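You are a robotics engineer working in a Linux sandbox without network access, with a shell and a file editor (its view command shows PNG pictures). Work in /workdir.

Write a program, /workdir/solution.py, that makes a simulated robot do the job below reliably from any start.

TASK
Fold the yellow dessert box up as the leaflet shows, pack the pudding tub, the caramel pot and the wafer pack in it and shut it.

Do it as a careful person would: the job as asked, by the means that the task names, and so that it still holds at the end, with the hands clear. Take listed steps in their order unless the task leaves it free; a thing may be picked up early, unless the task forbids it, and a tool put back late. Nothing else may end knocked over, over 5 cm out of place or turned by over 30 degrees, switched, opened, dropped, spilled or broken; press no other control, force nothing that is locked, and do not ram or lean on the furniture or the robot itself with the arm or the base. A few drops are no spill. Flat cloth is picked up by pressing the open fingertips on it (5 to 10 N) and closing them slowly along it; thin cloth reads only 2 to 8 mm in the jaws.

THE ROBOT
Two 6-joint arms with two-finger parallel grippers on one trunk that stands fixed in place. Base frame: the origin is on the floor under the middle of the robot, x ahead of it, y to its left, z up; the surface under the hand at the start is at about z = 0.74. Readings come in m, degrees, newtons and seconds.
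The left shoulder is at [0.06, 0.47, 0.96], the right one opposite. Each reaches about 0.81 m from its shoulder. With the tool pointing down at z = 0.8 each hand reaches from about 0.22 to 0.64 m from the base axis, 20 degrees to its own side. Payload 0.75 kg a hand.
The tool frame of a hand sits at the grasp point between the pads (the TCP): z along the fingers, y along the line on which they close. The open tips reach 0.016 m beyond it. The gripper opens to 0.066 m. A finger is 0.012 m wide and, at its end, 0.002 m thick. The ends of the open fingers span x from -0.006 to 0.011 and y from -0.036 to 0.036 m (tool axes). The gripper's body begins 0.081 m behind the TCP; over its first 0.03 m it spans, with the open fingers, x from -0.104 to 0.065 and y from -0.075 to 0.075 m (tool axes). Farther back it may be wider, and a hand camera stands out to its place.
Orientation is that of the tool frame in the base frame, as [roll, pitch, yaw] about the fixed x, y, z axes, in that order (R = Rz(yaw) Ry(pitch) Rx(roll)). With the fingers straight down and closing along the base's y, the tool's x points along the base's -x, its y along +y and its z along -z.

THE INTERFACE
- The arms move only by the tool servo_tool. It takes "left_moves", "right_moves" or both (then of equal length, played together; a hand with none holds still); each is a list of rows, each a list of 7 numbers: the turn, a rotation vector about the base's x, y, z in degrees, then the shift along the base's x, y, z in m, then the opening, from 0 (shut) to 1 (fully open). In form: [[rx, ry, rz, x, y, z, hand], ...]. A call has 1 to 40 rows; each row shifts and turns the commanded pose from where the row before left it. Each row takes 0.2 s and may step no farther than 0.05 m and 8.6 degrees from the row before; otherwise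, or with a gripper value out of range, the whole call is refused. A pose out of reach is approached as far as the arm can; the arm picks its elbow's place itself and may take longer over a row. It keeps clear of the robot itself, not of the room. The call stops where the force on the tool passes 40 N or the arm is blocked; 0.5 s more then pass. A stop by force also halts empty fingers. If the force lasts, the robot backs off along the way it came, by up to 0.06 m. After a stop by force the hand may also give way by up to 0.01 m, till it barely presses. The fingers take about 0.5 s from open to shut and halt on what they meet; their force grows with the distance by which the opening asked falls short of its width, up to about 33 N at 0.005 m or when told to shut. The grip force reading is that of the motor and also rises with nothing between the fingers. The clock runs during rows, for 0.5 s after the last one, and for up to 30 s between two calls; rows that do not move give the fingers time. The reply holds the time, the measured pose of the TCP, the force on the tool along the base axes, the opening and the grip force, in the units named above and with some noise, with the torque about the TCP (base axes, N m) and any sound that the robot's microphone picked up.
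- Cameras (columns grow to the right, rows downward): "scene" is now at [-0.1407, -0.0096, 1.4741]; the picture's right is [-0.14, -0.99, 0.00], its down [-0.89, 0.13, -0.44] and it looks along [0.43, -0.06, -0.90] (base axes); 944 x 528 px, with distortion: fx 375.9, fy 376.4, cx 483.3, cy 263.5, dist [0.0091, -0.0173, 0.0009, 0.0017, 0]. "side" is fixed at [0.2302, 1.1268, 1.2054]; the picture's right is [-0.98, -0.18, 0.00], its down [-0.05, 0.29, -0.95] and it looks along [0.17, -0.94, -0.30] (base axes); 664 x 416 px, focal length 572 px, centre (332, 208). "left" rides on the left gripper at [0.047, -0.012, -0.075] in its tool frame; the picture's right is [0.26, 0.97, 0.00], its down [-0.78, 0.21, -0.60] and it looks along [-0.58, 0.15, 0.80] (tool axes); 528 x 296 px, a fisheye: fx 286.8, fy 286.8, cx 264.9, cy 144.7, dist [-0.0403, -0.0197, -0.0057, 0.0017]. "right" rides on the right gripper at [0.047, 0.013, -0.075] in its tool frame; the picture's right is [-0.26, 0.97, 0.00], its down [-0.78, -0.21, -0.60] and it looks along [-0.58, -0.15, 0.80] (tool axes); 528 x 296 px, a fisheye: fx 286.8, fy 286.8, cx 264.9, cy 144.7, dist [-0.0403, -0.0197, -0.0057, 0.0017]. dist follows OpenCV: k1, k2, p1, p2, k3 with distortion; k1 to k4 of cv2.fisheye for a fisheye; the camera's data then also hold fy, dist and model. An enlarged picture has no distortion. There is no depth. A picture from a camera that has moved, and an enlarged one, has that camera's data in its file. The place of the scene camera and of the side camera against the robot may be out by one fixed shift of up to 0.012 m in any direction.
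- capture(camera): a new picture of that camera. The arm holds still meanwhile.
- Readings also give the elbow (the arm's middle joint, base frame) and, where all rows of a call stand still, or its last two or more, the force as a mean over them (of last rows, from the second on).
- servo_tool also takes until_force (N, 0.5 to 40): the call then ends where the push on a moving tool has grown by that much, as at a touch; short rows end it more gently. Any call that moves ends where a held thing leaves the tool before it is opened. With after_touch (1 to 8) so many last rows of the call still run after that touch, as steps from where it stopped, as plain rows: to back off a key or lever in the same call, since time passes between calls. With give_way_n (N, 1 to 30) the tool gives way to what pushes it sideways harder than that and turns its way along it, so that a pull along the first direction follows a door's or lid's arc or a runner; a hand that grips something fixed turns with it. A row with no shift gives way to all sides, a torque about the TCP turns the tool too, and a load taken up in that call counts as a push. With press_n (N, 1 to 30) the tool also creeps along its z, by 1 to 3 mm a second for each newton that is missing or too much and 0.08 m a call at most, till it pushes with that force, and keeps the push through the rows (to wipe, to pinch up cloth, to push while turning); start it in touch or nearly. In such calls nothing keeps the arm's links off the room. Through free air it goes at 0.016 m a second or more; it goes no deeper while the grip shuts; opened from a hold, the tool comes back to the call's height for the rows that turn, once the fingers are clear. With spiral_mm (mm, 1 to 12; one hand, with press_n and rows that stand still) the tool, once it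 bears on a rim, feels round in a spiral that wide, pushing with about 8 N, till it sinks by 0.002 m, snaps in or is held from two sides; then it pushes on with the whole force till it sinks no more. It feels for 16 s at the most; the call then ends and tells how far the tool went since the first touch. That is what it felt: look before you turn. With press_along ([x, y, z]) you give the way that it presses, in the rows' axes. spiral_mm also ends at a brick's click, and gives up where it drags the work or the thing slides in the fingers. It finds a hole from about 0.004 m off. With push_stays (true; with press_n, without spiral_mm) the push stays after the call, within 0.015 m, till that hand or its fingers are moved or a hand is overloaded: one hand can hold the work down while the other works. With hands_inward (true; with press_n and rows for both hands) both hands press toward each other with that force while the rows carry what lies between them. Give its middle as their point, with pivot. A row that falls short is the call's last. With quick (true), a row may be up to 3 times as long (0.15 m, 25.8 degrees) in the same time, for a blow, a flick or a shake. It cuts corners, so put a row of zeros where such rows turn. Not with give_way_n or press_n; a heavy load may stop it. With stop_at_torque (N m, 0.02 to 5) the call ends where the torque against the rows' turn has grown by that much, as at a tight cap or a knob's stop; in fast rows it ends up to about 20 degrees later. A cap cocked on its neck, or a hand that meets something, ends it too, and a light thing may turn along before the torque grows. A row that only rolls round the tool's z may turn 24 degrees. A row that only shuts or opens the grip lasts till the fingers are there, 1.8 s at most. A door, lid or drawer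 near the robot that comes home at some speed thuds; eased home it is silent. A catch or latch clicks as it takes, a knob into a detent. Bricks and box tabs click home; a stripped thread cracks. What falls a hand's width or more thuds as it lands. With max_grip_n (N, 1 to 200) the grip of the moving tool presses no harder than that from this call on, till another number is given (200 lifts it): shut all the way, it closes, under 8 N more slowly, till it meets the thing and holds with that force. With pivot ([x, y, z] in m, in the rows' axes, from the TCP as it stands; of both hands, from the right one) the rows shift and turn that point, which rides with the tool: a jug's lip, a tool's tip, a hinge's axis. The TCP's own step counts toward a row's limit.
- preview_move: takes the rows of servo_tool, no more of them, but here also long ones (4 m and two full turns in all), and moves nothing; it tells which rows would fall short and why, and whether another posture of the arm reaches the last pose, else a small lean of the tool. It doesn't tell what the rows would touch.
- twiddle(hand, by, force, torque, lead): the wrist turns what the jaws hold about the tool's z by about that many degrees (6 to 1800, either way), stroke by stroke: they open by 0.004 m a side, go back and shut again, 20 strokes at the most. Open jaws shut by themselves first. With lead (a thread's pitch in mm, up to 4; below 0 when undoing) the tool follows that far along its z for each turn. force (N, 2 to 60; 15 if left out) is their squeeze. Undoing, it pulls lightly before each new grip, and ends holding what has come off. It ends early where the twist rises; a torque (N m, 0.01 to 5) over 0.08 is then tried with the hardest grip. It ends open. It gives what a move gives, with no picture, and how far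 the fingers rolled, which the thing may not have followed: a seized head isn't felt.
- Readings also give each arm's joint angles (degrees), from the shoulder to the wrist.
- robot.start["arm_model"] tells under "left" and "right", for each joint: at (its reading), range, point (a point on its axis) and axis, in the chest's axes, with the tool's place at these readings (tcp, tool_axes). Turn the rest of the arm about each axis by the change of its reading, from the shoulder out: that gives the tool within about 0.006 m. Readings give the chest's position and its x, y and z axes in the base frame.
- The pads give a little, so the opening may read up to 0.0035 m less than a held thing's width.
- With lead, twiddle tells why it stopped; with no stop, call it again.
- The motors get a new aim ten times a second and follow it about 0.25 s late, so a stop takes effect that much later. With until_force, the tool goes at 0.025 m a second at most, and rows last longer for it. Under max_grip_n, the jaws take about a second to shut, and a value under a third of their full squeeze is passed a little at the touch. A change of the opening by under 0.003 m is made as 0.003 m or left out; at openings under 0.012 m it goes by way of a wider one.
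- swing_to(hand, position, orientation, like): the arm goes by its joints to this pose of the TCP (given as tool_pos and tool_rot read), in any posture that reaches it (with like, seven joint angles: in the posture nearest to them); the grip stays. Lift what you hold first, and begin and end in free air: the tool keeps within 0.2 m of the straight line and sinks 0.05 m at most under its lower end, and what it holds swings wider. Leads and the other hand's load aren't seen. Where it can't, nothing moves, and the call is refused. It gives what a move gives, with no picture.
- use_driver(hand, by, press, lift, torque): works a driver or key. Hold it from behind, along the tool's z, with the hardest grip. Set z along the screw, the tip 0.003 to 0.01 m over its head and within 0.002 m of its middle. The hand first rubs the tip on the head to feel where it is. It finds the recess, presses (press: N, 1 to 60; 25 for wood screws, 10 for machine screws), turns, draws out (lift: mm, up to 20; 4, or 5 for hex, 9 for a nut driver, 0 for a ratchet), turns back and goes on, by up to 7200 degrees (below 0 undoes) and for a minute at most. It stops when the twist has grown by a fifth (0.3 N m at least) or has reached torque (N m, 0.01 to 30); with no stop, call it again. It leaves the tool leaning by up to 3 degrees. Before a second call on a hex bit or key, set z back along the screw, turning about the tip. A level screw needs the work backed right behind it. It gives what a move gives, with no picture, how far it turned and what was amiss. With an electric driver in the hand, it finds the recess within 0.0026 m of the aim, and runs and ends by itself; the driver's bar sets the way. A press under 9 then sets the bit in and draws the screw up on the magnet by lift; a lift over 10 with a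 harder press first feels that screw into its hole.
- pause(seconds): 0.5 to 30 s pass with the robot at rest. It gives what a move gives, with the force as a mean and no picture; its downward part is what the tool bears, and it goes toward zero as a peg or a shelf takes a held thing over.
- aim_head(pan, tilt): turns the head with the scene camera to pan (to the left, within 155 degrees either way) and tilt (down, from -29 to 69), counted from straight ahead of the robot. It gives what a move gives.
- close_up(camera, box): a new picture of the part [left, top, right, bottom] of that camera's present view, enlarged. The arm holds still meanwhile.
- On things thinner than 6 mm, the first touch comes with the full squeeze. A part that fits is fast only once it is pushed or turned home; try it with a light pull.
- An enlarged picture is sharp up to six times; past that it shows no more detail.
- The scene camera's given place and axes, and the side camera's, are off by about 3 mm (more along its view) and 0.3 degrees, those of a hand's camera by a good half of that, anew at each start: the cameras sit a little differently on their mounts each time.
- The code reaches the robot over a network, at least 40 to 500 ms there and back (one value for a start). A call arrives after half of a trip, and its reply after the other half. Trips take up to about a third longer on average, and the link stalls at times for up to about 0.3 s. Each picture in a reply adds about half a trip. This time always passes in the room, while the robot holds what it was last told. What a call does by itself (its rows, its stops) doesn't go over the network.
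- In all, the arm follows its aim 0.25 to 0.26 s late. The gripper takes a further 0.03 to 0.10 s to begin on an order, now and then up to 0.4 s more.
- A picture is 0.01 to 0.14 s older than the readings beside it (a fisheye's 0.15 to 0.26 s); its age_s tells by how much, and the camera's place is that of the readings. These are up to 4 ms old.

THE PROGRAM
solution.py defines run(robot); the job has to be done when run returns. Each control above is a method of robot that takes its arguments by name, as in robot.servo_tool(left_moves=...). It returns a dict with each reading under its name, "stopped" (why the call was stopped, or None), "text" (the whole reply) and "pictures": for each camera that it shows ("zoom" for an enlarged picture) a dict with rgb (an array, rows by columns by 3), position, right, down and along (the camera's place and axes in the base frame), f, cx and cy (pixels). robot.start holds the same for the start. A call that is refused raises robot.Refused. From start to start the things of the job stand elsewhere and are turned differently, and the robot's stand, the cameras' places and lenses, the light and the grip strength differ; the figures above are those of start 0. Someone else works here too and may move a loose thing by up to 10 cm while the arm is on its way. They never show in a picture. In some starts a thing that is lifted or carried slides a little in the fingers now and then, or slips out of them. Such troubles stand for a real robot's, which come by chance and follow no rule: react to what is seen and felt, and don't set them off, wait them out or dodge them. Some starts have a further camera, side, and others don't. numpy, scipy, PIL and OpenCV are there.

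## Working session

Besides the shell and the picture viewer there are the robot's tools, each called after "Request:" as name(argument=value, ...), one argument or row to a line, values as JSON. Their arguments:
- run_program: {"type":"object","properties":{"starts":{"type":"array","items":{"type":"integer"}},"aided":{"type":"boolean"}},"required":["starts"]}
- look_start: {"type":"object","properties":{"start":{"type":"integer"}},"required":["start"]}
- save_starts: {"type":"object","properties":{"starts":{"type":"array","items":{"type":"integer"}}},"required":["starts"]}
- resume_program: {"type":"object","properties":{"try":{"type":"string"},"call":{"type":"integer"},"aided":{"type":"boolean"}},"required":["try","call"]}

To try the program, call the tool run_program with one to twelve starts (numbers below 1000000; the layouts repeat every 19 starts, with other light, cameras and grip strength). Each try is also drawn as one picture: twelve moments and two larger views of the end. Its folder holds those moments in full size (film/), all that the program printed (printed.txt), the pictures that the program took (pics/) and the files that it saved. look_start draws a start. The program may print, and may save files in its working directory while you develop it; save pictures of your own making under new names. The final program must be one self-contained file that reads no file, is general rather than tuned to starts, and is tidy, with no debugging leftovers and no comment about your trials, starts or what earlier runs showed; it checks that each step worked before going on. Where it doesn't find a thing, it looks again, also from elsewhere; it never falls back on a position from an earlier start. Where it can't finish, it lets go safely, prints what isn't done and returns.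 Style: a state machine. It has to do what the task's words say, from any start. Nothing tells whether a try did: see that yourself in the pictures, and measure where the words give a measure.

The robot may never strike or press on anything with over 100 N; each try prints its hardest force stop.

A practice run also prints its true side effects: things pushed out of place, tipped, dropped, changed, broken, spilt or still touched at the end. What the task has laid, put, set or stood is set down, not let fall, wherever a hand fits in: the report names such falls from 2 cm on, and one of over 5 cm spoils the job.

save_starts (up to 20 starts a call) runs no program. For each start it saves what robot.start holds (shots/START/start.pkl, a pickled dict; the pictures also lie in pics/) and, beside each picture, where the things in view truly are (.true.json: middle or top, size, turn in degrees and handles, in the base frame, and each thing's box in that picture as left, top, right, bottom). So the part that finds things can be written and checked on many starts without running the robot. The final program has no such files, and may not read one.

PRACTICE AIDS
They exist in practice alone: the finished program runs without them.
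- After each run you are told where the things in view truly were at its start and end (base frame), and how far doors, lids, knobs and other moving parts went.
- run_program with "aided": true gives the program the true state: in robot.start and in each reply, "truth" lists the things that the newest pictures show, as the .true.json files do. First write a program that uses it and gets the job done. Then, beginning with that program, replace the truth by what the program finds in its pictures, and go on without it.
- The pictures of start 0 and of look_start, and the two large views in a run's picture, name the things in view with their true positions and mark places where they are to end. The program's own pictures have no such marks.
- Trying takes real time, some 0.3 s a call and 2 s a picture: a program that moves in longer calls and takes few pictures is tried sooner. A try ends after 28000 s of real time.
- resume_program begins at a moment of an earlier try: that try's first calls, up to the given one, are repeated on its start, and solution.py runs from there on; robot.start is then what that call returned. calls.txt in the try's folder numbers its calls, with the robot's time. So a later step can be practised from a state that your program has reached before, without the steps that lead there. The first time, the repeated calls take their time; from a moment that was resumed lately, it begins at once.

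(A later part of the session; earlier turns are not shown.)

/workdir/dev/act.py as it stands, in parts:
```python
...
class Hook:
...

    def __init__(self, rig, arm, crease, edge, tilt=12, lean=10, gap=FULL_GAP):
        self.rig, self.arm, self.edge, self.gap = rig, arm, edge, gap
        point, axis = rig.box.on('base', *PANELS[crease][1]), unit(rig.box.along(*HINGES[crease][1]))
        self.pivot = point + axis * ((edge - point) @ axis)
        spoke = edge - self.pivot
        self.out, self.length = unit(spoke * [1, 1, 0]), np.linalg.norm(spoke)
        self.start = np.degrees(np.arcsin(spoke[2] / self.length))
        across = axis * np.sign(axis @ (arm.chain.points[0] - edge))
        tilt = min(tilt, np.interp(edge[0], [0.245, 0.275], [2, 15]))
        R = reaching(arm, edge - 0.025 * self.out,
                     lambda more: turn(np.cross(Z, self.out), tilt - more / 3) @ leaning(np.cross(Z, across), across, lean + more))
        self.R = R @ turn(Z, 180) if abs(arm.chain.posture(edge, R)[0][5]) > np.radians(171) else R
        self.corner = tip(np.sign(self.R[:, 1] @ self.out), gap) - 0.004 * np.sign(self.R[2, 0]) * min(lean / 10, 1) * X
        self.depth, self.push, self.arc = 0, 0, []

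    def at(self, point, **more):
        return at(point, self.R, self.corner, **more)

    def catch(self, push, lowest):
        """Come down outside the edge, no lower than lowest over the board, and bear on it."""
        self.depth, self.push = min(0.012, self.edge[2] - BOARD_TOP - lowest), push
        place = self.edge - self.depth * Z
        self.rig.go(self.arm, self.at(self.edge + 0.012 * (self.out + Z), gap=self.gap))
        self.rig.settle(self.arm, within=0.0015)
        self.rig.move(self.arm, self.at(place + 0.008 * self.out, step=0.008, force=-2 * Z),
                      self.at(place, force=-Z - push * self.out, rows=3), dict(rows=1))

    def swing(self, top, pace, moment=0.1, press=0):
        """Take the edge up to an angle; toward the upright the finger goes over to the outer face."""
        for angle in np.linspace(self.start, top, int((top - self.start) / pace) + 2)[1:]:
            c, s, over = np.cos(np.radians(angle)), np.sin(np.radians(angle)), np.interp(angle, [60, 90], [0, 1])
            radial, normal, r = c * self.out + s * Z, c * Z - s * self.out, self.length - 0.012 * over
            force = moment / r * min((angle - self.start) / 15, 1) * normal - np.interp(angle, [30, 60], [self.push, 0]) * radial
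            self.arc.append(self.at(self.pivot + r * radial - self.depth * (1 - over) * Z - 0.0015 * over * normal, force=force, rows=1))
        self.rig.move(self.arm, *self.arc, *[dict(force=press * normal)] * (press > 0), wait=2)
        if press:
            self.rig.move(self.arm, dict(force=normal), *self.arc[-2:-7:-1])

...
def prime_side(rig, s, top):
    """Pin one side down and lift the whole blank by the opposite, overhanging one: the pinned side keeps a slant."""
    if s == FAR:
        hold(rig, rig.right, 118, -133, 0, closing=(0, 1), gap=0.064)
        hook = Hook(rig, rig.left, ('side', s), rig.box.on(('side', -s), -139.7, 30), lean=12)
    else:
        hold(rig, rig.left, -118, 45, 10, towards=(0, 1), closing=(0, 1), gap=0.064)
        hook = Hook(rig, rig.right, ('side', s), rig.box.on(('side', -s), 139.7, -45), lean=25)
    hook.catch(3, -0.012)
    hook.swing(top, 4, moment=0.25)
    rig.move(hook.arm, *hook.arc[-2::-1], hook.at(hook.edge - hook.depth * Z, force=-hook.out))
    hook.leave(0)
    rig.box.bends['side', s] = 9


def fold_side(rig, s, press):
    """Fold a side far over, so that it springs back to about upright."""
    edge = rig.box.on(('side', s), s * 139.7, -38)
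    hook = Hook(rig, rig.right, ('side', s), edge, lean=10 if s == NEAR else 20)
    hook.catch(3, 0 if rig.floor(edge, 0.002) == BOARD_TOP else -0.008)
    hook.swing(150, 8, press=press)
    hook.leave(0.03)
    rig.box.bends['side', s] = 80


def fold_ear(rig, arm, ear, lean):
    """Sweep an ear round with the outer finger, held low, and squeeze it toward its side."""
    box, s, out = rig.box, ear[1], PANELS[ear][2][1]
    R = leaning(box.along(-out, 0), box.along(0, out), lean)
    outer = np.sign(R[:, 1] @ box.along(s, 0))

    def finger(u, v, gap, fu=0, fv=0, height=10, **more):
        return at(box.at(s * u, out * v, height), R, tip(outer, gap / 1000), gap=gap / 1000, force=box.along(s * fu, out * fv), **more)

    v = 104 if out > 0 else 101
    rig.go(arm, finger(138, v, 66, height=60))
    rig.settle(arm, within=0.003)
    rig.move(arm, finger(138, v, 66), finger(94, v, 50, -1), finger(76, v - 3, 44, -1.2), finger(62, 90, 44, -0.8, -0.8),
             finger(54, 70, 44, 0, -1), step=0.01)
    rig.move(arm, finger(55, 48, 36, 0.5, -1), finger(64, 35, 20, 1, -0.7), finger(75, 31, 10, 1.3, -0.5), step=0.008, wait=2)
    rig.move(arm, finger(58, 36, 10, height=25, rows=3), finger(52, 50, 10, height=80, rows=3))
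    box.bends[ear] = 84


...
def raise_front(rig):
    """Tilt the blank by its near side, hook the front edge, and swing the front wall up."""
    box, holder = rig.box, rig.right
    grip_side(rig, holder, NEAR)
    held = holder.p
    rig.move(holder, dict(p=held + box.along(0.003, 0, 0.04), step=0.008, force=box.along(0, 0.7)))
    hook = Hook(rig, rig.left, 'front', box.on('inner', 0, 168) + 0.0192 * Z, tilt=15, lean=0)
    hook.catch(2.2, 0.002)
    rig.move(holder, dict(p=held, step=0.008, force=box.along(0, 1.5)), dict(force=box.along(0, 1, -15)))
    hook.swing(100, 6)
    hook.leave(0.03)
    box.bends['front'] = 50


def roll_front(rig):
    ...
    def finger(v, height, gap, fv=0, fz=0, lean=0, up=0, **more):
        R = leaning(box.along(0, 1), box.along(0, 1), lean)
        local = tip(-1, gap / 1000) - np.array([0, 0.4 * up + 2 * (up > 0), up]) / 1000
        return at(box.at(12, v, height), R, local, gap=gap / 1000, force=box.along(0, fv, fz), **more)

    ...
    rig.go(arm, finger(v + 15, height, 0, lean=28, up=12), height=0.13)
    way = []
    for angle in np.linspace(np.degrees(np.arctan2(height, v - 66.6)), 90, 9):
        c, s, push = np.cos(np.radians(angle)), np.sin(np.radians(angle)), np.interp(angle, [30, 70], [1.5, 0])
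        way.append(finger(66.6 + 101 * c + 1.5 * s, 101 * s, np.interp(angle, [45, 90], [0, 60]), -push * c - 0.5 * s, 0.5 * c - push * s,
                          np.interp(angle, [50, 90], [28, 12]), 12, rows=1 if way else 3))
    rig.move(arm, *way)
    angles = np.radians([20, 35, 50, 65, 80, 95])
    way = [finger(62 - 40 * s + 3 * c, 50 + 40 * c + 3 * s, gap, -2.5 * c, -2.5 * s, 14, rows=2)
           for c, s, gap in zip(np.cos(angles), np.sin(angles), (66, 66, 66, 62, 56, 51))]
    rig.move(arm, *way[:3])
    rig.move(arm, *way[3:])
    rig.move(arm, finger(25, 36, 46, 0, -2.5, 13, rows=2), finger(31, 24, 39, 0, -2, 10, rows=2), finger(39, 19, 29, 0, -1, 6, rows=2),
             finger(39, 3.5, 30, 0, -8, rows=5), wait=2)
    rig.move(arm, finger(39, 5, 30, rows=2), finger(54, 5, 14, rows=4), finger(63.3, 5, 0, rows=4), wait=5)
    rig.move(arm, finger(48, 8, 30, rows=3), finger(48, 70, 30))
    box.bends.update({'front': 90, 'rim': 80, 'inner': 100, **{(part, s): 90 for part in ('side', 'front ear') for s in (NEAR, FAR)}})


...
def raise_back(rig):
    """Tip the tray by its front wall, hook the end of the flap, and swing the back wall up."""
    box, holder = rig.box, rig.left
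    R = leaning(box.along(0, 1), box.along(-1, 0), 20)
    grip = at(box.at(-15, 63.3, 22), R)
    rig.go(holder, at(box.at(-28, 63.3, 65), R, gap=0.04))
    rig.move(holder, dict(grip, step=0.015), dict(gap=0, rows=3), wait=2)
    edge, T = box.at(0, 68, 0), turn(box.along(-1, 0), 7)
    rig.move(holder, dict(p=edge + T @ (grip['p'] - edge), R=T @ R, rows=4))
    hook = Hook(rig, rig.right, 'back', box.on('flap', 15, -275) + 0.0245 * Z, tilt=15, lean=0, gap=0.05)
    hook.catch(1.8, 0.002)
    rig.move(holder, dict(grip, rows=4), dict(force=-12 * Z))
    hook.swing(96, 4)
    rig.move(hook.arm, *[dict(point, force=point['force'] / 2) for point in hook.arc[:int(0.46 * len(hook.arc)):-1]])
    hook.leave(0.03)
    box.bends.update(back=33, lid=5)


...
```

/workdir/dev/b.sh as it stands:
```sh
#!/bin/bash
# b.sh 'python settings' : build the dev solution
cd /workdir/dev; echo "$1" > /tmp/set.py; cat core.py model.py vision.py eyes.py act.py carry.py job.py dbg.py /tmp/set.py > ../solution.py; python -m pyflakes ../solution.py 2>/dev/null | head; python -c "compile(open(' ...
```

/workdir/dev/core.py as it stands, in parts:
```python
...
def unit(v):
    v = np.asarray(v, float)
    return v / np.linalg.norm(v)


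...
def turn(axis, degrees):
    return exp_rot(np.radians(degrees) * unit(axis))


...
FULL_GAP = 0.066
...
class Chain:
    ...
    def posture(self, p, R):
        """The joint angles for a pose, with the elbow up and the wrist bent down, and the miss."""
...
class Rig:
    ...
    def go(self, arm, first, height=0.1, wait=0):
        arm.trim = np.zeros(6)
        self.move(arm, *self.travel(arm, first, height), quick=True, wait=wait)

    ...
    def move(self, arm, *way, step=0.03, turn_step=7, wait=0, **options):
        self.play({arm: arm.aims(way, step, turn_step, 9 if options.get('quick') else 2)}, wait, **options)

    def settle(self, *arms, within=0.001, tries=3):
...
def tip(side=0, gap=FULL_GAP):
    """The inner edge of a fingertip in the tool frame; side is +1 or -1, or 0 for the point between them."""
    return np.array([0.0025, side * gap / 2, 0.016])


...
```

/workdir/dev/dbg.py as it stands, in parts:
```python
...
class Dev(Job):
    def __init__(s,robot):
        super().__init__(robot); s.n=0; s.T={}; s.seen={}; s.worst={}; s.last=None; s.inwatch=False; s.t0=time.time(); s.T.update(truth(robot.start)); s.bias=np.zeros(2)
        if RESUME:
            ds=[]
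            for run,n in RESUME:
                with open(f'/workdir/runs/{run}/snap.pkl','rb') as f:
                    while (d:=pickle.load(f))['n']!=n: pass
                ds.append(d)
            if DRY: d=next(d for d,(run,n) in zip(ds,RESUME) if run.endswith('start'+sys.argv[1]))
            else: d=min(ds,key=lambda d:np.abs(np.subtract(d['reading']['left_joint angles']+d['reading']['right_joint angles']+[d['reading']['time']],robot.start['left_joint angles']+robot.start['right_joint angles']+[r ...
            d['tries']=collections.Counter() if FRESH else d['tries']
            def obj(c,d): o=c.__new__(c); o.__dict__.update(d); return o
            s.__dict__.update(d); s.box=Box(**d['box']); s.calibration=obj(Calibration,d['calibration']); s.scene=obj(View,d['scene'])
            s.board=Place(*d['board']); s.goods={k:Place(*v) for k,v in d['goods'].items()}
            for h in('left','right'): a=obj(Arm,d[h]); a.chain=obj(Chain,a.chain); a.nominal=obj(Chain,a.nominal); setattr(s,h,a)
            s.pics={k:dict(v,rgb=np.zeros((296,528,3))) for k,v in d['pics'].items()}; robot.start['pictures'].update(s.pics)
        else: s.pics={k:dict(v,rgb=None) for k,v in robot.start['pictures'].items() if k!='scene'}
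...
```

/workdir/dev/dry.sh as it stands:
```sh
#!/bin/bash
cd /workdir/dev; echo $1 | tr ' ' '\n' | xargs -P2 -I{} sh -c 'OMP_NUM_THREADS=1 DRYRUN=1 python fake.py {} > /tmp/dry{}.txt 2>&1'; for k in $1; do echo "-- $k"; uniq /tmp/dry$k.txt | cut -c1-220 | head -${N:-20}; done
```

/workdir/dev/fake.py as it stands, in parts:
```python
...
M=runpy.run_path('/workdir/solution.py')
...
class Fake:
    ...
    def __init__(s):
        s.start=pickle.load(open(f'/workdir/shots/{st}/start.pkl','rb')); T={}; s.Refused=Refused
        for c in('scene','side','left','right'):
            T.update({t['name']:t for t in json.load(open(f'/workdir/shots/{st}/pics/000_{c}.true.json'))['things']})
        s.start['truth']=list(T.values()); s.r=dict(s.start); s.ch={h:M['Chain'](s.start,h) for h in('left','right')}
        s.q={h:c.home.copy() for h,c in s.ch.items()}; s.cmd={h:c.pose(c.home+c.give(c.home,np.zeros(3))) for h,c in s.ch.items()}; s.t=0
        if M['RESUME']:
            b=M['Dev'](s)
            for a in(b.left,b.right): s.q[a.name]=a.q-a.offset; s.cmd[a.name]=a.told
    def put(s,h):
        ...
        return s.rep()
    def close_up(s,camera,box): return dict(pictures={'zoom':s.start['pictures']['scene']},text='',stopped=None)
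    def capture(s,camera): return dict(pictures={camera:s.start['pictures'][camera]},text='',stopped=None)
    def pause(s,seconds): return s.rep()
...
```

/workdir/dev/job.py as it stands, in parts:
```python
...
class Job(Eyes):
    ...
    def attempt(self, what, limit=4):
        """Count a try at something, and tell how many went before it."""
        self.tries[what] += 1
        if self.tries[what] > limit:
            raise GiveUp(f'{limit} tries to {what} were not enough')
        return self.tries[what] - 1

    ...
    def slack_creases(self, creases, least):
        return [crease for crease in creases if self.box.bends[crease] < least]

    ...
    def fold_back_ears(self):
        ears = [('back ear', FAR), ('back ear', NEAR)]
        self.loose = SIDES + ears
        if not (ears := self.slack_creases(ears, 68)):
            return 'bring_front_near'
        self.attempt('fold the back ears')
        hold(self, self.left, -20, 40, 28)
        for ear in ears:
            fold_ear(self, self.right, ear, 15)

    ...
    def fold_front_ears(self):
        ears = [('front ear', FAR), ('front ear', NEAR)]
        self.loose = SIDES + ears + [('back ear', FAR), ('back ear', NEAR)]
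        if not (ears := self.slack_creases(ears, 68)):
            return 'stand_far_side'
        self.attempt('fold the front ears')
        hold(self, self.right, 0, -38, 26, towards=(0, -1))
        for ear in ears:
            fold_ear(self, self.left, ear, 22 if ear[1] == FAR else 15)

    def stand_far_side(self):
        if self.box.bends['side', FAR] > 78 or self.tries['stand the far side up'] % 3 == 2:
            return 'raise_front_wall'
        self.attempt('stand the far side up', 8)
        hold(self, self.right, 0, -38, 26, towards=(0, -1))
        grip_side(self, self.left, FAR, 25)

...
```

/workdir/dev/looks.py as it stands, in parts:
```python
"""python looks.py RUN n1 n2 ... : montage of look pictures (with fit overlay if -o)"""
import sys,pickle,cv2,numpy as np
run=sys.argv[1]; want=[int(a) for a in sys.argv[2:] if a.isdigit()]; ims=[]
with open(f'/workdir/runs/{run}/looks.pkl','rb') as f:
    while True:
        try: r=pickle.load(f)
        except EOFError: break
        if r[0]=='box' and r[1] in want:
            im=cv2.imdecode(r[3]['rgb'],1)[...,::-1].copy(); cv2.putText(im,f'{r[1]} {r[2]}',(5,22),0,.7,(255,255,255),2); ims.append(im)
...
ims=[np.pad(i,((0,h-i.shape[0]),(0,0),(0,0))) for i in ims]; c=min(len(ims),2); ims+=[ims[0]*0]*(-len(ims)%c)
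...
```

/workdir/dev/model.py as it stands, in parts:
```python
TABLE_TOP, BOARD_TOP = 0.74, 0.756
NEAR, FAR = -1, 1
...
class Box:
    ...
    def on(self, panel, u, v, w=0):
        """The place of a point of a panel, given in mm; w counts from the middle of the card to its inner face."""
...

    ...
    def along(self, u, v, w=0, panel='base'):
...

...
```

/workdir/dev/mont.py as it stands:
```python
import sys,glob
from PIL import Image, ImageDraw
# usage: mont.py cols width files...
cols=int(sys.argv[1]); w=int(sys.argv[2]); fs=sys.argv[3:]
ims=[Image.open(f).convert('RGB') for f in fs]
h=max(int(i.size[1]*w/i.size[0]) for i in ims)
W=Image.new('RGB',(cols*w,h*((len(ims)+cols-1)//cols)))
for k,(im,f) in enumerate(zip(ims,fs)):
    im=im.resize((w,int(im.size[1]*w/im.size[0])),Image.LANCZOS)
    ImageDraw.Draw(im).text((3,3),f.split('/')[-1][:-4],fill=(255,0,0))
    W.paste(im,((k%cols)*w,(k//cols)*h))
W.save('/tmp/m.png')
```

Request:
resume_program(
  try="053_start3",
  call=245,
  aided=true,
)

```text
start 3: the program crashed; ended at 529 s after 0 calls; force stops 0; side effects: none; picture: runs/055_start3/film.png
truly, at the start (base frame, m): yellow dessert box middle [0.445, -0.038, 0.757], turned -179.0 degrees; pudding tub middle [0.307, 0.147, 0.772], turned -135.0 degrees; yellow dessert box inside top [0.445, -0.04, 0.759], turned -179.0 degrees; caramel pot middle [0.568, 0.239, 0.772], turned 138.0 degrees; wafer pack middle [0.409, 0.225, 0.772], turned 167.0 degrees; yellow dessert box right side middle [0.329, -0.039, 0.757], turned to 0.0 degrees (shut 90.0, open 0.0); yellow dessert box right back ear middle [0.33, -0.13, 0.757], turned to 0.0 degrees (shut 90.0, open 0.0); yellow dessert box back wall middle [0.446, -0.129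, 0.757], turned to -0.0 degrees (shut 90.0, open 0.0); yellow dessert box right front ear middle [0.328, 0.053, 0.757], turned to -0.0 degrees (shut 90.0, open 0.0); white prep board middle [0.445, -0.04, 0.748], turned -89.0 degrees; yellow dessert box right lid wing middle [0.342, -0.218, 0.757], turned to 0.0 degrees (shut 90.0, open 0.0); yellow dessert box front wall middle [0.444, 0.053, 0.757], turned to -0.0 degrees (shut 90.0, open 0.0); yellow dessert box wall top middle [0.444, 0.08, 0.757], turned to -0.0 degrees (shut 90.0, open 0.0); yellow dessert box lid middle [0.447, -0.214, 0.757], turned to 0.0 degrees (shut 90.0, open 0.0); yellow dessert box inner wall middle [0.443, 0.107, 0.757], turned to 0.0 degrees (shut 90.0, open 0.0); yellow dessert box left side middle [0.561, -0.037, 0.757], turned to 0.0 degrees (shut 90.0, open 0.0)
truly, at the end (base frame, m): yellow dessert box middle [0.387, -0.054, 0.758], turned -179.0 degrees; pudding tub middle [0.318, 0.205, 0.772], turned -135.0 degrees; yellow dessert box inside top [0.387, -0.055, 0.759], turned -179.0 degrees; caramel pot middle [0.568, 0.239, 0.772], turned 138.0 degrees; wafer pack middle [0.409, 0.225, 0.772], turned 167.0 degrees; yellow dessert box lid flap middle [0.391, -0.311, 0.758], turned to 0.0 degrees (shut 90.0, open 0.0); yellow dessert box right lid wing middle [0.285, -0.235, 0.758], turned to 0.0 degrees (shut 90.0, open 0.0); yellow dessert box lid middle [0.39, -0.23, 0.758], turned to 0.1 degrees (shut 90.0, open 0.0); yellow dessert box left lid wing middle [0.494, -0.231, 0.761], turned to 10.9 degrees (shut 90.0, open 0.0); yellow dessert box back wall middle [0.388, -0.144, 0.758], turned to -0.1 degrees (shut 90.0, open 0.0); yellow dessert box right back ear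 middle [0.323, -0.123, 0.782], turned to 80.1 degrees (shut 90.0, open 0.0); yellow dessert box left back ear middle [0.453, -0.119, 0.782], turned to 84.1 degrees (shut 90.0, open 0.0); yellow dessert box right side middle [0.295, -0.055, 0.782], turned to 89.3 degrees (shut 90.0, open 0.0)
truly, parts that move: yellow dessert box right side turns from 90 (shut) to 0 (open) degrees: 0 at the start, -0.2 to 147.2 on the way, 89.3 at the end; yellow dessert box right back ear turns from 90 (shut) to 0 (open) degrees: 0 at the start, -28.2 to 161.7 on the way, 80.1 at the end; yellow dessert box back wall turns from 90 (shut) to 0 (open) degrees: -0 at the start, -0.6 to 3.2 on the way, -0.1 at the end; yellow dessert box right front ear turns from 90 (shut) to 0 (open) degrees: -0 at the start, -28.2 to 167.1 on the way, 89.6 at the end; yellow dessert box right lid wing turns from 90 (shut) to 0 (open) degrees: 0 at the start, 0 to 0 on the way, 0 at the end; yellow dessert box front wall turns from 90 (shut) to 0 (open) degrees: -0 at the start, -1.5 to 91.4 on the way, 89.4 at the end; yellow dessert box wall top turns from 90 (shut) to 0 (open) degrees: -0 at the start, -0.2 to 96.2 on the way, 82.9 at the end; yellow dessert box lid turns from 90 (shut) to 0 (open) degrees: 0 at the start, -0.1 to 3 on the way, 0.1 at the end
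Traceback (most recent call last):
  File "solution.py", line 1826, in run
    j=Dev(robot); j.work(); LOG('END',j.state,j.n,round(time.time()-j.t0)); print(j.state,j.n,{k:v for k,v in j.tries.items() if v>1})
  File "solution.py", line 1720, in __init__
    super().__init__(robot); s.n=0; s.T={}; s.seen={}; s.worst={}; s.last=None; s.inwatch=False; s.t0=time.time(); s.T.update(truth(robot.start)); s.bias=np.zeros(2)
    ~~~~~~~~~~~~~~~~^^^^^^^
  File "solution.py", line 1436, in __init__
    super().__init__(robot)
    ~~~~~~~~~~~~~~~~^^^^^^^
  File "solution.py", line 818, in __init__
    super().__init__(robot)
    ~~~~~~~~~~~~~~~~^^^^^^^
  File "solution.py", line 206, in __init__
    self.left, self.right = Arm(robot.start, 'left'), Arm(robot.start, 'right')
                            ~~~^^^^^^^^^^^^^^^^^^^^^
  File "solution.py", line 145, in __init__
    self.mount = CAMERA_MOUNT * [1, -self.side, 1], read_pose(start, hand)[1].T @ View(start['pictures'][hand]).R
                                                                                       ~~~~~~~~~~~~~~~~~^^^^^^
KeyError: 'left'
```

```bash
cd /workdir/runs; for d in $(ls -d 05[4-9]*); do echo $d; cut -c1-220 $d/log.txt; done
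```

```text
054_start0
055_start3cut: 054_start0/log.txt: No such file or directory
cut: 055_start3/log.txt: No such file or directory
```

```bash
cd /workdir/dev; python - <<'E'
def sub(f,a,b,n=1):
    s=open(f).read(); assert s.count(a)>=1,(f,a); s=s.replace(a,b) if n==0 else s.replace(a,b,n); open(f,'w').write(s)
sub('dbg.py',"        super().__init__(robot); s.n=0;","        s.robot=robot; RESUME or super().__init__(robot); s.n=0;")
sub('dbg.py',"robot.start['pictures'].update(s.pics)","robot.start['pictures']=dict(robot.start.get('pictures') or {},**s.pics); s.t0=time.time()")
sub('fake.py',"            b=M['Dev'](s)\n","            s.full=s.start; s.start={k:v for k,v in s.start.items() if k not in('arm_model','pictures')}; b=M['Dev'](s)\n")
sub('fake.py',"s.start['pictures']['scene']","s.r['pictures']['scene']")
sub('fake.py',"s.start['pictures'][camera]","s.r['pictures'][camera]")
E
./b.sh "WATCH=('roll_front_wall','raise_back_wall'); MAXTRY=1; STOP='fold_wings'; RESUME=[('053_start0',209),('053_start3',245),('053_start6',233)]"; ./dry.sh "0 3"
```

```text
-- 0
HIT roll_front_wall l:reach=7@14,63,131
Not done: seat tabs and all that follows (1 tries to seat the tabs were not enough).
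seat_tabs 228 {'seat the tabs': 2}
-- 3
The box is folded, packed and shut.
done 259 {}
```

Request:
resume_program(
  try="053_start0",
  call=209,
  aided=true,
)

```text
start 0: the program ran to its end; ended at 501 s after 24 calls; force stops 0; side effects: none; picture: runs/056_start0/film.png
truly, at the start (base frame, m): yellow dessert box middle [0.397, -0.026, 0.757], turned 180.0 degrees; pudding tub middle [0.434, 0.217, 0.772], turned -55.0 degrees; yellow dessert box inside top [0.397, -0.028, 0.759], turned 180.0 degrees; caramel pot middle [0.306, 0.31, 0.772], turned 4.0 degrees; wafer pack middle [0.524, 0.146, 0.772], turned -74.0 degrees; yellow dessert box back wall middle [0.396, -0.117, 0.757], turned to -0.0 degrees (shut 90.0, open 0.0); yellow dessert box right back ear middle [0.28, -0.115, 0.757], turned to 0.0 degrees (shut 90.0, open 0.0); yellow dessert box inner wall middle [0.398, 0.119, 0.757], turned to 0.0 degrees (shut 90.0, open 0.0); yellow dessert box right side middle [0.281, -0.025, 0.757], turned to 0.0 degrees (shut 90.0, open 0.0); yellow dessert box wall top middle [0.398, 0.092, 0.757], turned to -0.0 degrees (shut 90.0, open 0.0); white prep board middle [0.397, -0.028, 0.748], turned -90.0 degrees; yellow dessert box right lid wing middle [0.29, -0.204, 0.757], turned to 0.0 degrees (shut 90.0, open 0.0); yellow dessert box lid middle [0.395, -0.202, 0.757], turned to 0.0 degrees (shut 90.0, open 0.0); yellow dessert box right front ear middle [0.282, 0.067, 0.757], turned to -0.0 degrees (shut 90.0, open 0.0); yellow dessert box front wall middle [0.397, 0.065, 0.757], turned to -0.0 degrees (shut 90.0, open 0.0); yellow dessert box left back ear middle [0.511, -0.117, 0.757], turned to 0.0 degrees (shut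 90.0, open 0.0)
truly, at the end (base frame, m): yellow dessert box middle [0.383, -0.06, 0.757], turned -179.0 degrees; pudding tub middle [0.434, 0.217, 0.772], turned -55.0 degrees; yellow dessert box inside top [0.383, -0.061, 0.759], turned -179.0 degrees; caramel pot middle [0.306, 0.31, 0.772], turned 4.0 degrees; wafer pack middle [0.52, 0.28, 0.772], turned -75.0 degrees; yellow dessert box lid flap middle [0.389, -0.317, 0.757], turned to 0.0 degrees (shut 90.0, open 0.0); yellow dessert box right lid wing middle [0.283, -0.241, 0.758], turned to 1.3 degrees (shut 90.0, open 0.0); yellow dessert box lid middle [0.387, -0.236, 0.757], turned to -0.0 degrees (shut 90.0, open 0.0); yellow dessert box left lid wing middle [0.492, -0.236, 0.758], turned to 1.2 degrees (shut 90.0, open 0.0); yellow dessert box right back ear middle [0.316, -0.129, 0.786], turned to 79.5 degrees (shut 90.0, open 0.0); yellow dessert box back wall middle [0.385, -0.15, 0.758], turned to -0.0 degrees (shut 90.0, open 0.0); yellow dessert box left back ear middle [0.454, -0.125, 0.785], turned to 82.1 degrees (shut 90.0, open 0.0); yellow dessert box right side middle [0.288, -0.062, 0.781], turned to 80.2 degrees (shut 90.0, open 0.0); yellow dessert box wall top middle [0.381, 0.036, 0.798], turned to 49.6 degrees (shut 90.0, open 0.0)
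truly, parts that move: yellow dessert box back wall turns from 90 (shut) to 0 (open) degrees: -0 at the start, -0 to 0.2 on the way, -0 at the end; yellow dessert box right back ear turns from 90 (shut) to 0 (open) degrees: 0 at the start, 0 to 79.5 on the way, 79.5 at the end; yellow dessert box inner wall turns from 90 (shut) to 0 (open) degrees: 0 at the start, 0 to 109.6 on the way, 60.9 at the end; yellow dessert box right side turns from 90 (shut) to 0 (open) degrees: 0 at the start, 0 to 89.9 on the way, 80.2 at the end; yellow dessert box wall top turns from 90 (shut) to 0 (open) degrees: -0 at the start, -0 to 96.1 on the way, 49.6 at the end; yellow dessert box right lid wing turns from 90 (shut) to 0 (open) degrees: 0 at the start, 0 to 1.3 on the way, 1.3 at the end; yellow dessert box lid turns from 90 (shut) to 0 (open) degrees: 0 at the start, 0 to 0 on the way, -0 at the end; yellow dessert box right front ear turns from 90 (shut) to 0 (open) degrees: -0 at the start, -0 to 110.3 on the way, 87.4 at the end
Not done: roll front wall and all that follows (1 tries to roll the inner wall were not enough).
roll_front_wall 233 {'roll the inner wall': 2}
```

Request:
resume_program(
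  try="053_start3",
  call=245,
  aided=true,
)

```text
start 3: the program ran to its end; ended at 566 s after 25 calls; force stops 0; side effects: none; picture: runs/057_start3/film.png
truly, at the start (base frame, m): yellow dessert box middle [0.445, -0.038, 0.757], turned -179.0 degrees; pudding tub middle [0.307, 0.147, 0.772], turned -135.0 degrees; yellow dessert box inside top [0.445, -0.04, 0.759], turned -179.0 degrees; caramel pot middle [0.568, 0.239, 0.772], turned 138.0 degrees; wafer pack middle [0.409, 0.225, 0.772], turned 167.0 degrees; yellow dessert box right side middle [0.329, -0.039, 0.757], turned to 0.0 degrees (shut 90.0, open 0.0); yellow dessert box right back ear middle [0.33, -0.13, 0.757], turned to 0.0 degrees (shut 90.0, open 0.0); yellow dessert box back wall middle [0.446, -0.129, 0.757], turned to -0.0 degrees (shut 90.0, open 0.0); yellow dessert box right front ear middle [0.328, 0.053, 0.757], turned to -0.0 degrees (shut 90.0, open 0.0); white prep board middle [0.445, -0.04, 0.748], turned -89.0 degrees; yellow dessert box right lid wing middle [0.342, -0.218, 0.757], turned to 0.0 degrees (shut 90.0, open 0.0); yellow dessert box front wall middle [0.444, 0.053, 0.757], turned to -0.0 degrees (shut 90.0, open 0.0); yellow dessert box wall top middle [0.444, 0.08, 0.757], turned to -0.0 degrees (shut 90.0, open 0.0); yellow dessert box lid middle [0.447, -0.214, 0.757], turned to 0.0 degrees (shut 90.0, open 0.0); yellow dessert box inner wall middle [0.443, 0.107, 0.757], turned to 0.0 degrees (shut 90.0, open 0.0); yellow dessert box left side middle [0.561, -0.037, 0.757], turned to 0.0 degrees (shut 90.0, open 0.0)
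truly, at the end (base frame, m): yellow dessert box middle [0.387, -0.052, 0.758], turned -180.0 degrees; pudding tub middle [0.318, 0.205, 0.772], turned -135.0 degrees; yellow dessert box inside top [0.387, -0.054, 0.759], turned -180.0 degrees; caramel pot middle [0.568, 0.239, 0.772], turned 138.0 degrees; wafer pack middle [0.409, 0.225, 0.772], turned 167.0 degrees; yellow dessert box lid flap middle [0.388, -0.31, 0.757], turned to 0.0 degrees (shut 90.0, open 0.0); yellow dessert box right lid wing middle [0.283, -0.232, 0.758], turned to 0.1 degrees (shut 90.0, open 0.0); yellow dessert box lid middle [0.388, -0.229, 0.758], turned to 0.0 degrees (shut 90.0, open 0.0); yellow dessert box left lid wing middle [0.492, -0.231, 0.761], turned to 10.8 degrees (shut 90.0, open 0.0); yellow dessert box back wall middle [0.387, -0.143, 0.758], turned to -0.0 degrees (shut 90.0, open 0.0); yellow dessert box right back ear middle [0.322, -0.121, 0.782], turned to 80.1 degrees (shut 90.0, open 0.0); yellow dessert box left back ear middle [0.452, -0.118, 0.782], turned to 84.0 degrees (shut 90.0, open 0.0); yellow dessert box right side middle [0.295, -0.053, 0.782], turned to 89.3 degrees (shut 90.0, open 0.0)
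truly, parts that move: yellow dessert box right side turns from 90 (shut) to 0 (open) degrees: 0 at the start, 0 to 89.3 on the way, 89.3 at the end; yellow dessert box right back ear turns from 90 (shut) to 0 (open) degrees: 0 at the start, 0 to 80.1 on the way, 80.1 at the end; yellow dessert box back wall turns from 90 (shut) to 0 (open) degrees: -0 at the start, -0.7 to -0 on the way, -0 at the end; yellow dessert box right front ear turns from 90 (shut) to 0 (open) degrees: -0 at the start, -0 to 89.8 on the way, 89.6 at the end; yellow dessert box right lid wing turns from 90 (shut) to 0 (open) degrees: 0 at the start, 0 to 0.1 on the way, 0.1 at the end; yellow dessert box front wall turns from 90 (shut) to 0 (open) degrees: -0 at the start, -0 to 90.3 on the way, 89.4 at the end; yellow dessert box wall top turns from 90 (shut) to 0 (open) degrees: -0 at the start, -0 to 83.1 on the way, 82.5 at the end; yellow dessert box lid turns from 90 (shut) to 0 (open) degrees: 0 at the start, -1.6 to 2.5 on the way, 0 at the end
Not done: raise back wall and all that follows (1 tries to raise the back wall were not enough).
raise_back_wall 270 {'raise the back wall': 2}
```

```bash
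cd /workdir/runs; for d in $(ls -d 05[6-9]*); do echo $d; cut -c1-220 $d/log.txt; done
```

```text
056_start0
[209] raise_front_wall 0.380 -0.064 -0.2  Sn=76 Sf=76 FEf=83 FEn=88 BEf=81 BEn=79 F=40 T=8/1 I=1
   .214 r@[-91 -22  20] e[-2 -2 -3] F[-4 -4  3] g1.7 box 0.379 -0.061 1 F44 T1 I1 Sn90 FEn87 BEn80 BEf82
   .216 r@[-91 -22  20] e[-1 -1 -3] F[ 1  2 18] g2.0 box 0.380 -0.061 1 F44 T1 I1 Sn89 FEn87 BEn80 BEf82
   .219 l@[ 12 102  82] e[ 6  3 -2] F[-8 12  0] g60.1 r@[-91 -22  20] e[-1 -1 -4] F[-1  1 18] g2.0 box 0.380 -0.061 1 F86 T4 I3 Sn89 FEn89 BEn80 Sf74 FEf88
   .221 l@[12 65 70] e[ 3  4 -2] F[-8 15  4] g65.3 r@[-91 -22  20] e[-1 -2 -4] F[-2 -2 17] g2.0 box 0.380 -0.062 1 F91 T38 I13 Sn89 FEn110 BEn80 Sf74 FEf102
   .223 l@[12 47 43] e[5 5 0] F[-9 12  5] g50.5 r@[-91 -22  20] e[-1 -2 -4] F[-2 -2 17] g2.0 box 0.380 -0.062 1 F91 T81 I12 Sn89 FEn107 BEn80 Sf89 FEf112 BEf82
   .225 l@[12 54  3] e[2 3 0] F[-11  18  12] g28.1 r@[-91 -22  20] e[-1 -2 -4] F[-2 -2 16] g2.0 box 0.380 -0.061 1 F89 T96 I62 Sn90 FEn90 BEn80 Sf90 FEf90 BEf82
   .227 l@[12 63  5] e[ 2  1 -1] F[  8 -13   1] g8.6 r@[-91 -22  20] e[-1 -2 -4] F[-1 -2 16] g2.0 box 0.380 -0.061 1 F90 T70 I110 Sn89 FEn90 BEn80 Sf88 FEf90 BEf82
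   .229 l@[12 63 70] e[-2  1 -3] F[ 5 -9 -4] g30.0 r@[-91 -22  20] e[-1 -1 -4] F[-1 -2 17] g1.7 box 0.380 -0.060 2 F52 T50 I61 Sn89 FEn87 BEn80 Sf82 FEf85 BEf82
   .231 l@[ 12  63 115] e[-1  0 -1] F[-3  4 -5] g30.0 r@[-92 -40  61] e[ 0 -2 -3] F[ 4  6 -5] g29.7 box 0.383 -0.060 1 F51 T50 I61 Sn80 FEn87 BEn80 Sf81 FEf85
[232] roll_front_wall 0.385 -0.062 0.2 d[3.7 0.9] Sn=76/80 Sf=85 FEf=90 FEn=90 BEf=83 BEn=79 F=50 T=92/50 I=24
END roll_front_wall 233 77
057_start3
[245] seat_tabs 0.389 -0.054 0.3  BEf=83 BEn=78 B=0 L=0
   .249 l@[-15  63  22] e[-2 -2 -1] F[-5 10  4] g8.5 box 0.387 -0.055 1 B-0 L0 BEn80 BEf84
   .251 l@[-15  66  22] e[-3 -3 -1] F[  7 -12  -3] g8.5 box 0.385 -0.055 1 B-1 BEn80 BEf84
   .257 l@[-15  66  22] e[-2  0 -1] F[ 4 -7 -4] g8.5 r@[  15 -251   20] e[-2  2 -1] F[-8 -5  3] g50.3 box 0.386 -0.052 1 L-2 BEn80
   .259 l@[-15  63  22] e[ 1  6 -1] F[-2 10 17] g8.7 r@[  15 -251   20] e[-2  4 -1] F[-6 -3  3] g50.5 box 0.389 -0.048 1 L2 BEn80
   .261 l@[-15  63  22] e[ 1  4 -1] F[ 1  5 17] g8.7 r@[ 15 -23 205] e[-2  0  1] F[-10 -10  -2] g50.0 box 0.389 -0.048 1 B-0 L0 BEn80 BEf84
   .263 l@[-15  63  22] e[ 1  4 -1] F[ 1  4 17] g8.7 r@[  15 -168  164] e[ 0 -1  1] F[10  6 -1] g50.0 box 0.389 -0.049 1 B-0 L0 BEn80 BEf84
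   .265 l@[-15  63  22] e[ 1  4 -1] F[ 1  5 16] g8.7 r@[  15 -198  209] e[ 0 -3  0] F[ 0  2 -3] g50.0 box 0.389 -0.049 1 B-0 L0 BEn80 BEf84
   .267 l@[-30  63  64] e[-1  0 -3] F[ 5 -8 -4] g29.9 r@[  15 -210  253] e[ 0 -2  1] F[ 0  1 -3] g50.0 box 0.387 -0.052 0 B-0 L0 BEn80 BEf84
[268] raise_back_wall 0.389 -0.053 -0.4  BEf=83 BEn=78 B=0 L=0
END raise_back_wall 270 69
```

```bash
cd /workdir/runs/057_start3; ls pics | head -40 | tr '\n' ' '; cd /workdir/dev; python mont.py 2 750 $(ls ../runs/057_start3/pics/*.png | sed -n '4,7p')
```

```text
288_zoom.json 288_zoom.png 291_zoom.json 291_zoom.png 293_zoom.json 293_zoom.png 299_zoom.json 299_zoom.png 301_zoom.json 301_zoom.png 303_zoom.json 303_zoom.png 306_zoom.json 306_zoom.png 308_zoom.json 308_zoom.png 310_zoom.json 310_zoom.png 312_zoom.json 312_zoom.png 313_zoom.json 313_zoom.png 
```

View /tmp/m.png

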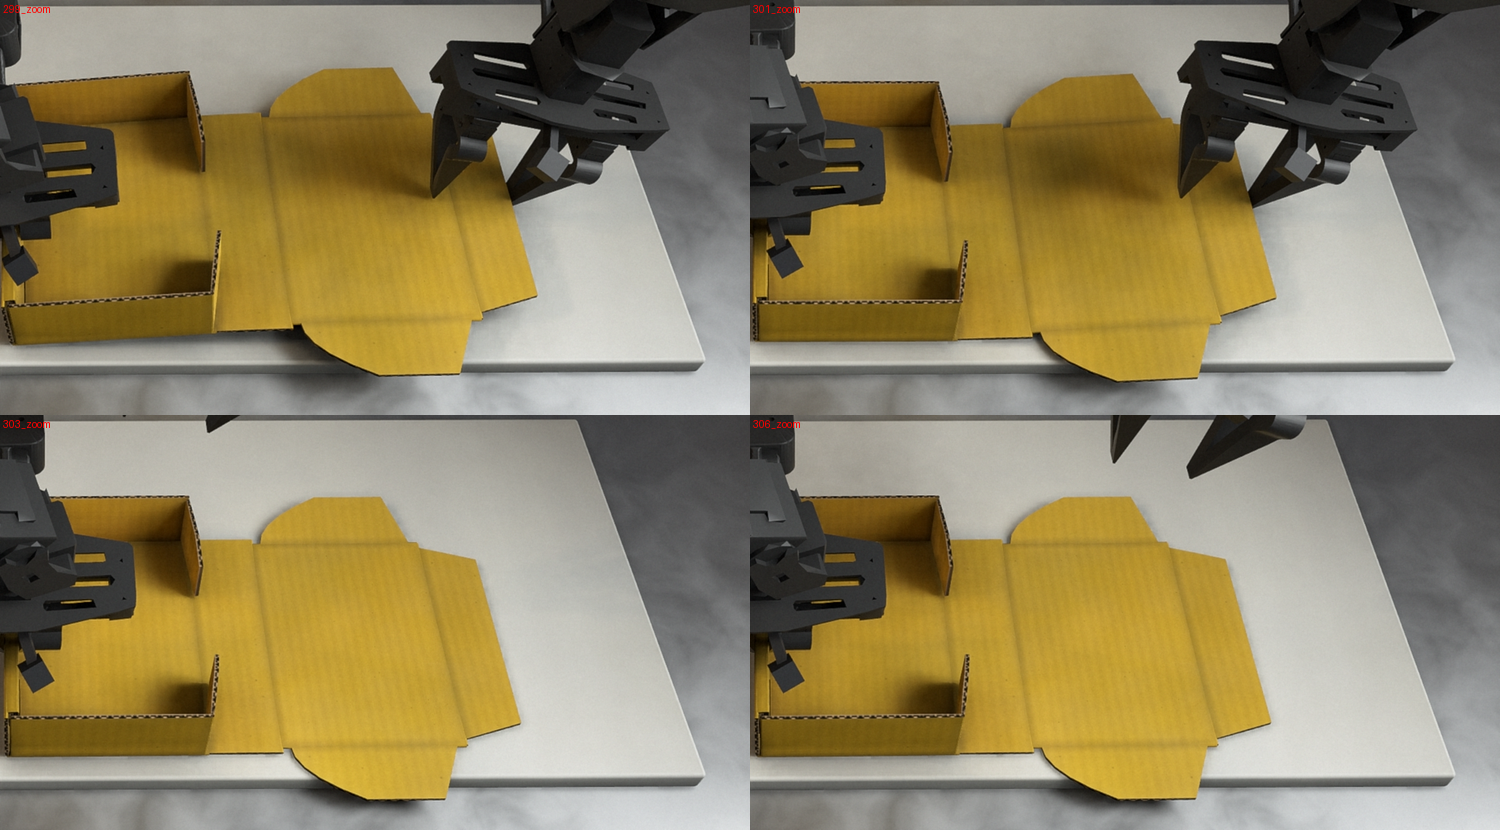

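```bash
cd /workdir/dev
python - <<'E'
def sub(f,a,b,n=1):
    s=open(f).read(); assert s.count(a)>=1,(f,a); s=s.replace(a,b) if n==0 else s.replace(a,b,n); open(f,'w').write(s)
sub('act.py','''    def at(self, point, **more):
        return at(point, self.R, self.corner, **more)

    def catch(self, push, lowest):
        """Come down outside the edge, no lower than lowest over the board, and bear on it."""
        self.depth, self.push = min(0.012, self.edge[2] - BOARD_TOP - lowest), push
        place = self.edge - self.depth * Z
        self.rig.go(self.arm, self.at(self.edge + 0.012 * (self.out + Z), gap=self.gap))
        self.rig.settle(self.arm, within=0.0015)
        self.rig.move(self.arm, self.at(place + 0.008 * self.out, step=0.008, force=-2 * Z),
                      self.at(place, force=-Z - push * self.out, rows=3), dict(rows=1))
''','''    def at(self, point, share=1, **more):
        """The waypoint with a point on the pad, a share of the hook's depth up from the tip."""
        return at(point, self.R, self.corner - share * self.depth * Z, **more)

    def catch(self, push, lowest, depth=0.012):
        """Come down outside the edge, no lower than lowest over the board, and bear on it."""
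        self.depth, self.push = min(depth, self.edge[2] - BOARD_TOP - lowest), push
        self.rig.go(self.arm, self.at(self.edge + 0.012 * (self.out - self.R[:, 2]), 0, gap=self.gap))
        self.rig.settle(self.arm, within=0.0015)
        self.rig.move(self.arm, self.at(self.edge + 0.01 * self.out, step=0.008, force=-2 * Z),
                      self.at(self.edge, force=-Z - push * self.out, rows=3), dict(rows=1))
''')
sub('act.py',"self.at(self.pivot + r * radial - self.depth * (1 - over) * Z - 0.0015 * over * normal, force=force, rows=1)","self.at(self.pivot + r * radial - 0.0015 * over * normal, 1 - over, force=force, rows=1)")
sub('act.py',"[0.245, 0.275], [2, 15]","[0.245, 0.275, 0.3], [2, 15, 35]")
sub('act.py',"hook.catch(3, -0.012)","hook.catch(1.7, -0.012)")
sub('act.py',"hook.at(hook.edge - hook.depth * Z, force=-hook.out)","hook.at(hook.edge, force=0 * Z)")
sub('act.py',"hook.catch(3, 0 if","hook.catch(1.7, 0 if")
sub('act.py',"tilt=15, lean=0)\n    hook.catch(2.2, 0.002)","tilt=20, lean=0)\n    hook.catch(1.9, 0.002)")
sub('act.py',"turn(box.along(-1, 0), 7)","turn(box.along(-1, 0), 10)")
sub('act.py',"box.on('flap', 15, -275) + 0.0245 * Z, tilt=15, lean=0, gap=0.05)\n    hook.catch(1.8, 0.002)","box.on('flap', 15, -272) + 0.041 * Z, tilt=35, lean=0)\n    hook.catch(0.8, 0.002, depth=0.024)")
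sub('act.py',"def __init__(self, rig, arm, crease, edge, tilt=12, lean=10, gap=FULL_GAP):\n        self.rig, self.arm, self.edge, self.gap = rig, arm, edge, gap","def __init__(self, rig, arm, crease, edge, tilt=12, lean=10):\n        self.rig, self.arm, self.edge = rig, arm, edge")
sub('act.py',"tip(np.sign(self.R[:, 1] @ self.out), gap)","tip(np.sign(self.R[:, 1] @ self.out))")
sub('act.py',"0, gap=self.gap))","0, gap=FULL_GAP))")
# ears
sub('act.py',"def fold_ear(rig, arm, ear, lean):","def fold_ear(rig, arm, ear, lean, squeeze):")
sub('act.py','''    rig.move(arm, finger(55, 48, 36, 0.5, -1), finger(64, 35, 20, 1, -0.7), finger(75, 31, 10, 1.3, -0.5), step=0.008, wait=2)
    rig.move(arm, finger(58, 36, 10, height=25, rows=3), finger(52, 50, 10, height=80, rows=3))
    box.bends[ear] = 84''','''    way = (55, 48, 36, 0.5, -1), (60, 40, 27, 0.8, -0.8), (66, 34, 18, 1, -0.7), (75, 31, 10, 1.3, -0.5)
    rig.move(arm, *[finger(*point) for point in way[:squeeze]], step=0.008, wait=2)
    rig.move(arm, finger(54, 40, 10, height=25, rows=3), finger(52, 50, 10, height=80, rows=3))
    box.bends[ear] = 68 + 4 * squeeze''')
sub('job.py','''        self.attempt('fold the back ears')
''','''        self.attempt('fold the back ears')
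''')
sub('job.py',"fold_ear(self, self.right, ear, 15)","fold_ear(self, self.right, ear, 15, 4)")
sub('job.py','''        if not (ears := self.slack_creases(ears, 68)):
            return 'stand_far_side'
        self.attempt('fold the front ears')
''','''        if not (ears := self.slack_creases(ears, 64)):
            return 'stand_far_side'
        squeeze = 2 + self.attempt('fold the front ears')
''')
sub('job.py',"22 if ear[1] == FAR else 15)","22 if ear[1] == FAR else 15, squeeze)")
sub('job.py','''        if self.box.bends['side', FAR] > 78 or self.tries['stand the far side up'] % 3 == 2:
            return 'raise_front_wall'
        self.attempt('stand the far side up', 8)''','''        if self.box.bends['side', FAR] > 72 or self.tries['stand the far side up']:
            return 'raise_front_wall'
        self.attempt('stand the far side up')''')
# roll
sub('act.py',"gap, -2.5 * c, -2.5 * s, 14, rows=2)","gap, -2.3 * c * c, -2.8 * s, 14, rows=2)")
sub('act.py','''    rig.move(arm, finger(39, 5, 30, rows=2), finger(54, 5, 14, rows=4), finger(63.3, 5, 0, rows=4), wait=5)
''','''    rig.move(arm, finger(39, 5, 30, rows=2), finger(54, 5, 14, rows=4), finger(57, 15, 12, rows=3))
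    rig.move(arm, dict(finger(58.5, 15, 9, rows=1), gap=0), wait=4, max_grip_n=10)
    rig.move(arm, dict(finger(58.5, 6, 9, 0, -20, rows=8), gap=0), wait=3)
''')
E
./b.sh "WATCH=('roll_front_wall','raise_back_wall'); MAXTRY=2; STOP='fold_wings'; RESUME=[('053_start0',209),('053_start3',245),('053_start6',190)]"; ./dry.sh "0 3 6"
```

```text
-- 0
HIT roll_front_wall l:reach=7@14,63,131
FAKE: reach right 0.0022 [ 22.   6. 113.  37.  52. 175.]
HIT raise_back_wall r:lim=0@12,-101,217
HIT raise_back_wall r:lim=0@12,-177,235
The box is folded, packed and shut.
done 251 {'seat the tabs': 2}
-- 3
HIT raise_back_wall r:lim=0@12,-101,217
HIT raise_back_wall r:lim=0@12,-177,235
The box is folded, packed and shut.
done 259 {}
-- 6
HIT raise_back_wall r:lim=0@12,-101,217
HIT raise_back_wall r:lim=0@12,-177,235
The box is folded, packed and shut.
done 273 {'seat the tabs': 2}
```

```bash
cd /workdir/dev; cat > sub.py <<'E'
def sub(f,a,b,n=1):
    s=open(f).read(); assert s.count(a)>=1,(f,a); s=s.replace(a,b) if n==0 else s.replace(a,b,n); open(f,'w').write(s)
E
python - <<'E'
from sub import sub
sub('act.py',"        self.R = R @ turn(Z, 180) if abs(arm.chain.posture(edge, R)[0][5]) > np.radians(171) else R\n",
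"""        roll = max(abs(arm.chain.posture(place, R)[0][5]) for place in (edge, self.pivot + self.length * Z))
        self.R = R @ turn(Z, 180) if roll > np.radians(171) else R
""")
E
./b.sh "WATCH=('roll_front_wall','raise_back_wall'); MAXTRY=2; STOP='fold_wings'; RESUME=[('053_start0',209),('053_start3',245),('053_start6',190)]"; ./dry.sh "0 3 6"; sed -n 188,192p ../runs/053_start6/calls.txt
```

```text
-- 0
HIT roll_front_wall l:reach=7@14,63,131
FAKE: reach right 0.0022 [ 22.   6. 113.  37.  52. 175.]
HIT raise_back_wall r:lim=0@12,-101,217
HIT raise_back_wall r:lim=0@12,-177,235
The box is folded, packed and shut.
done 251 {'seat the tabs': 2}
-- 3
HIT raise_back_wall r:lim=0@12,-101,217
HIT raise_back_wall r:lim=0@12,-177,235
The box is folded, packed and shut.
done 259 {}
-- 6
HIT raise_back_wall r:lim=0@12,-101,217
HIT raise_back_wall r:lim=0@12,-177,235
The box is folded, packed and shut.
done 273 {'seat the tabs': 2}
188 406.6 s servo_tool
189 408.4 s servo_tool
190 411.8 s servo_tool
191 411.9 s close_up
192 412.4 s close_up
```

```bash
cd /workdir/dev; python - <<'E'
from sub import sub
sub('act.py',"""        roll = max(abs(arm.chain.posture(place, R)[0][5]) for place in (edge, self.pivot + self.length * Z))
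        self.R = R @ turn(Z, 180) if roll > np.radians(171) else R
""","""        roll = max(abs(arm.chain.posture(self.pivot + self.length * unit(self.out + k * Z), R)[0][5]) for k in (0, 1, 2, 9))
        self.R = R @ turn(Z, 180) if roll > np.radians(170) else R
""")
E
./b.sh "WATCH=('roll_front_wall','raise_back_wall'); MAXTRY=2; STOP='fold_wings'; RESUME=[('053_start0',209),('053_start3',245),('053_start6',190)]"; ./dry.sh "0 3"
```

```text
-- 0
HIT roll_front_wall l:reach=7@14,63,131
The box is folded, packed and shut.
done 251 {'seat the tabs': 2}
-- 3
The box is folded, packed and shut.
done 259 {}
```

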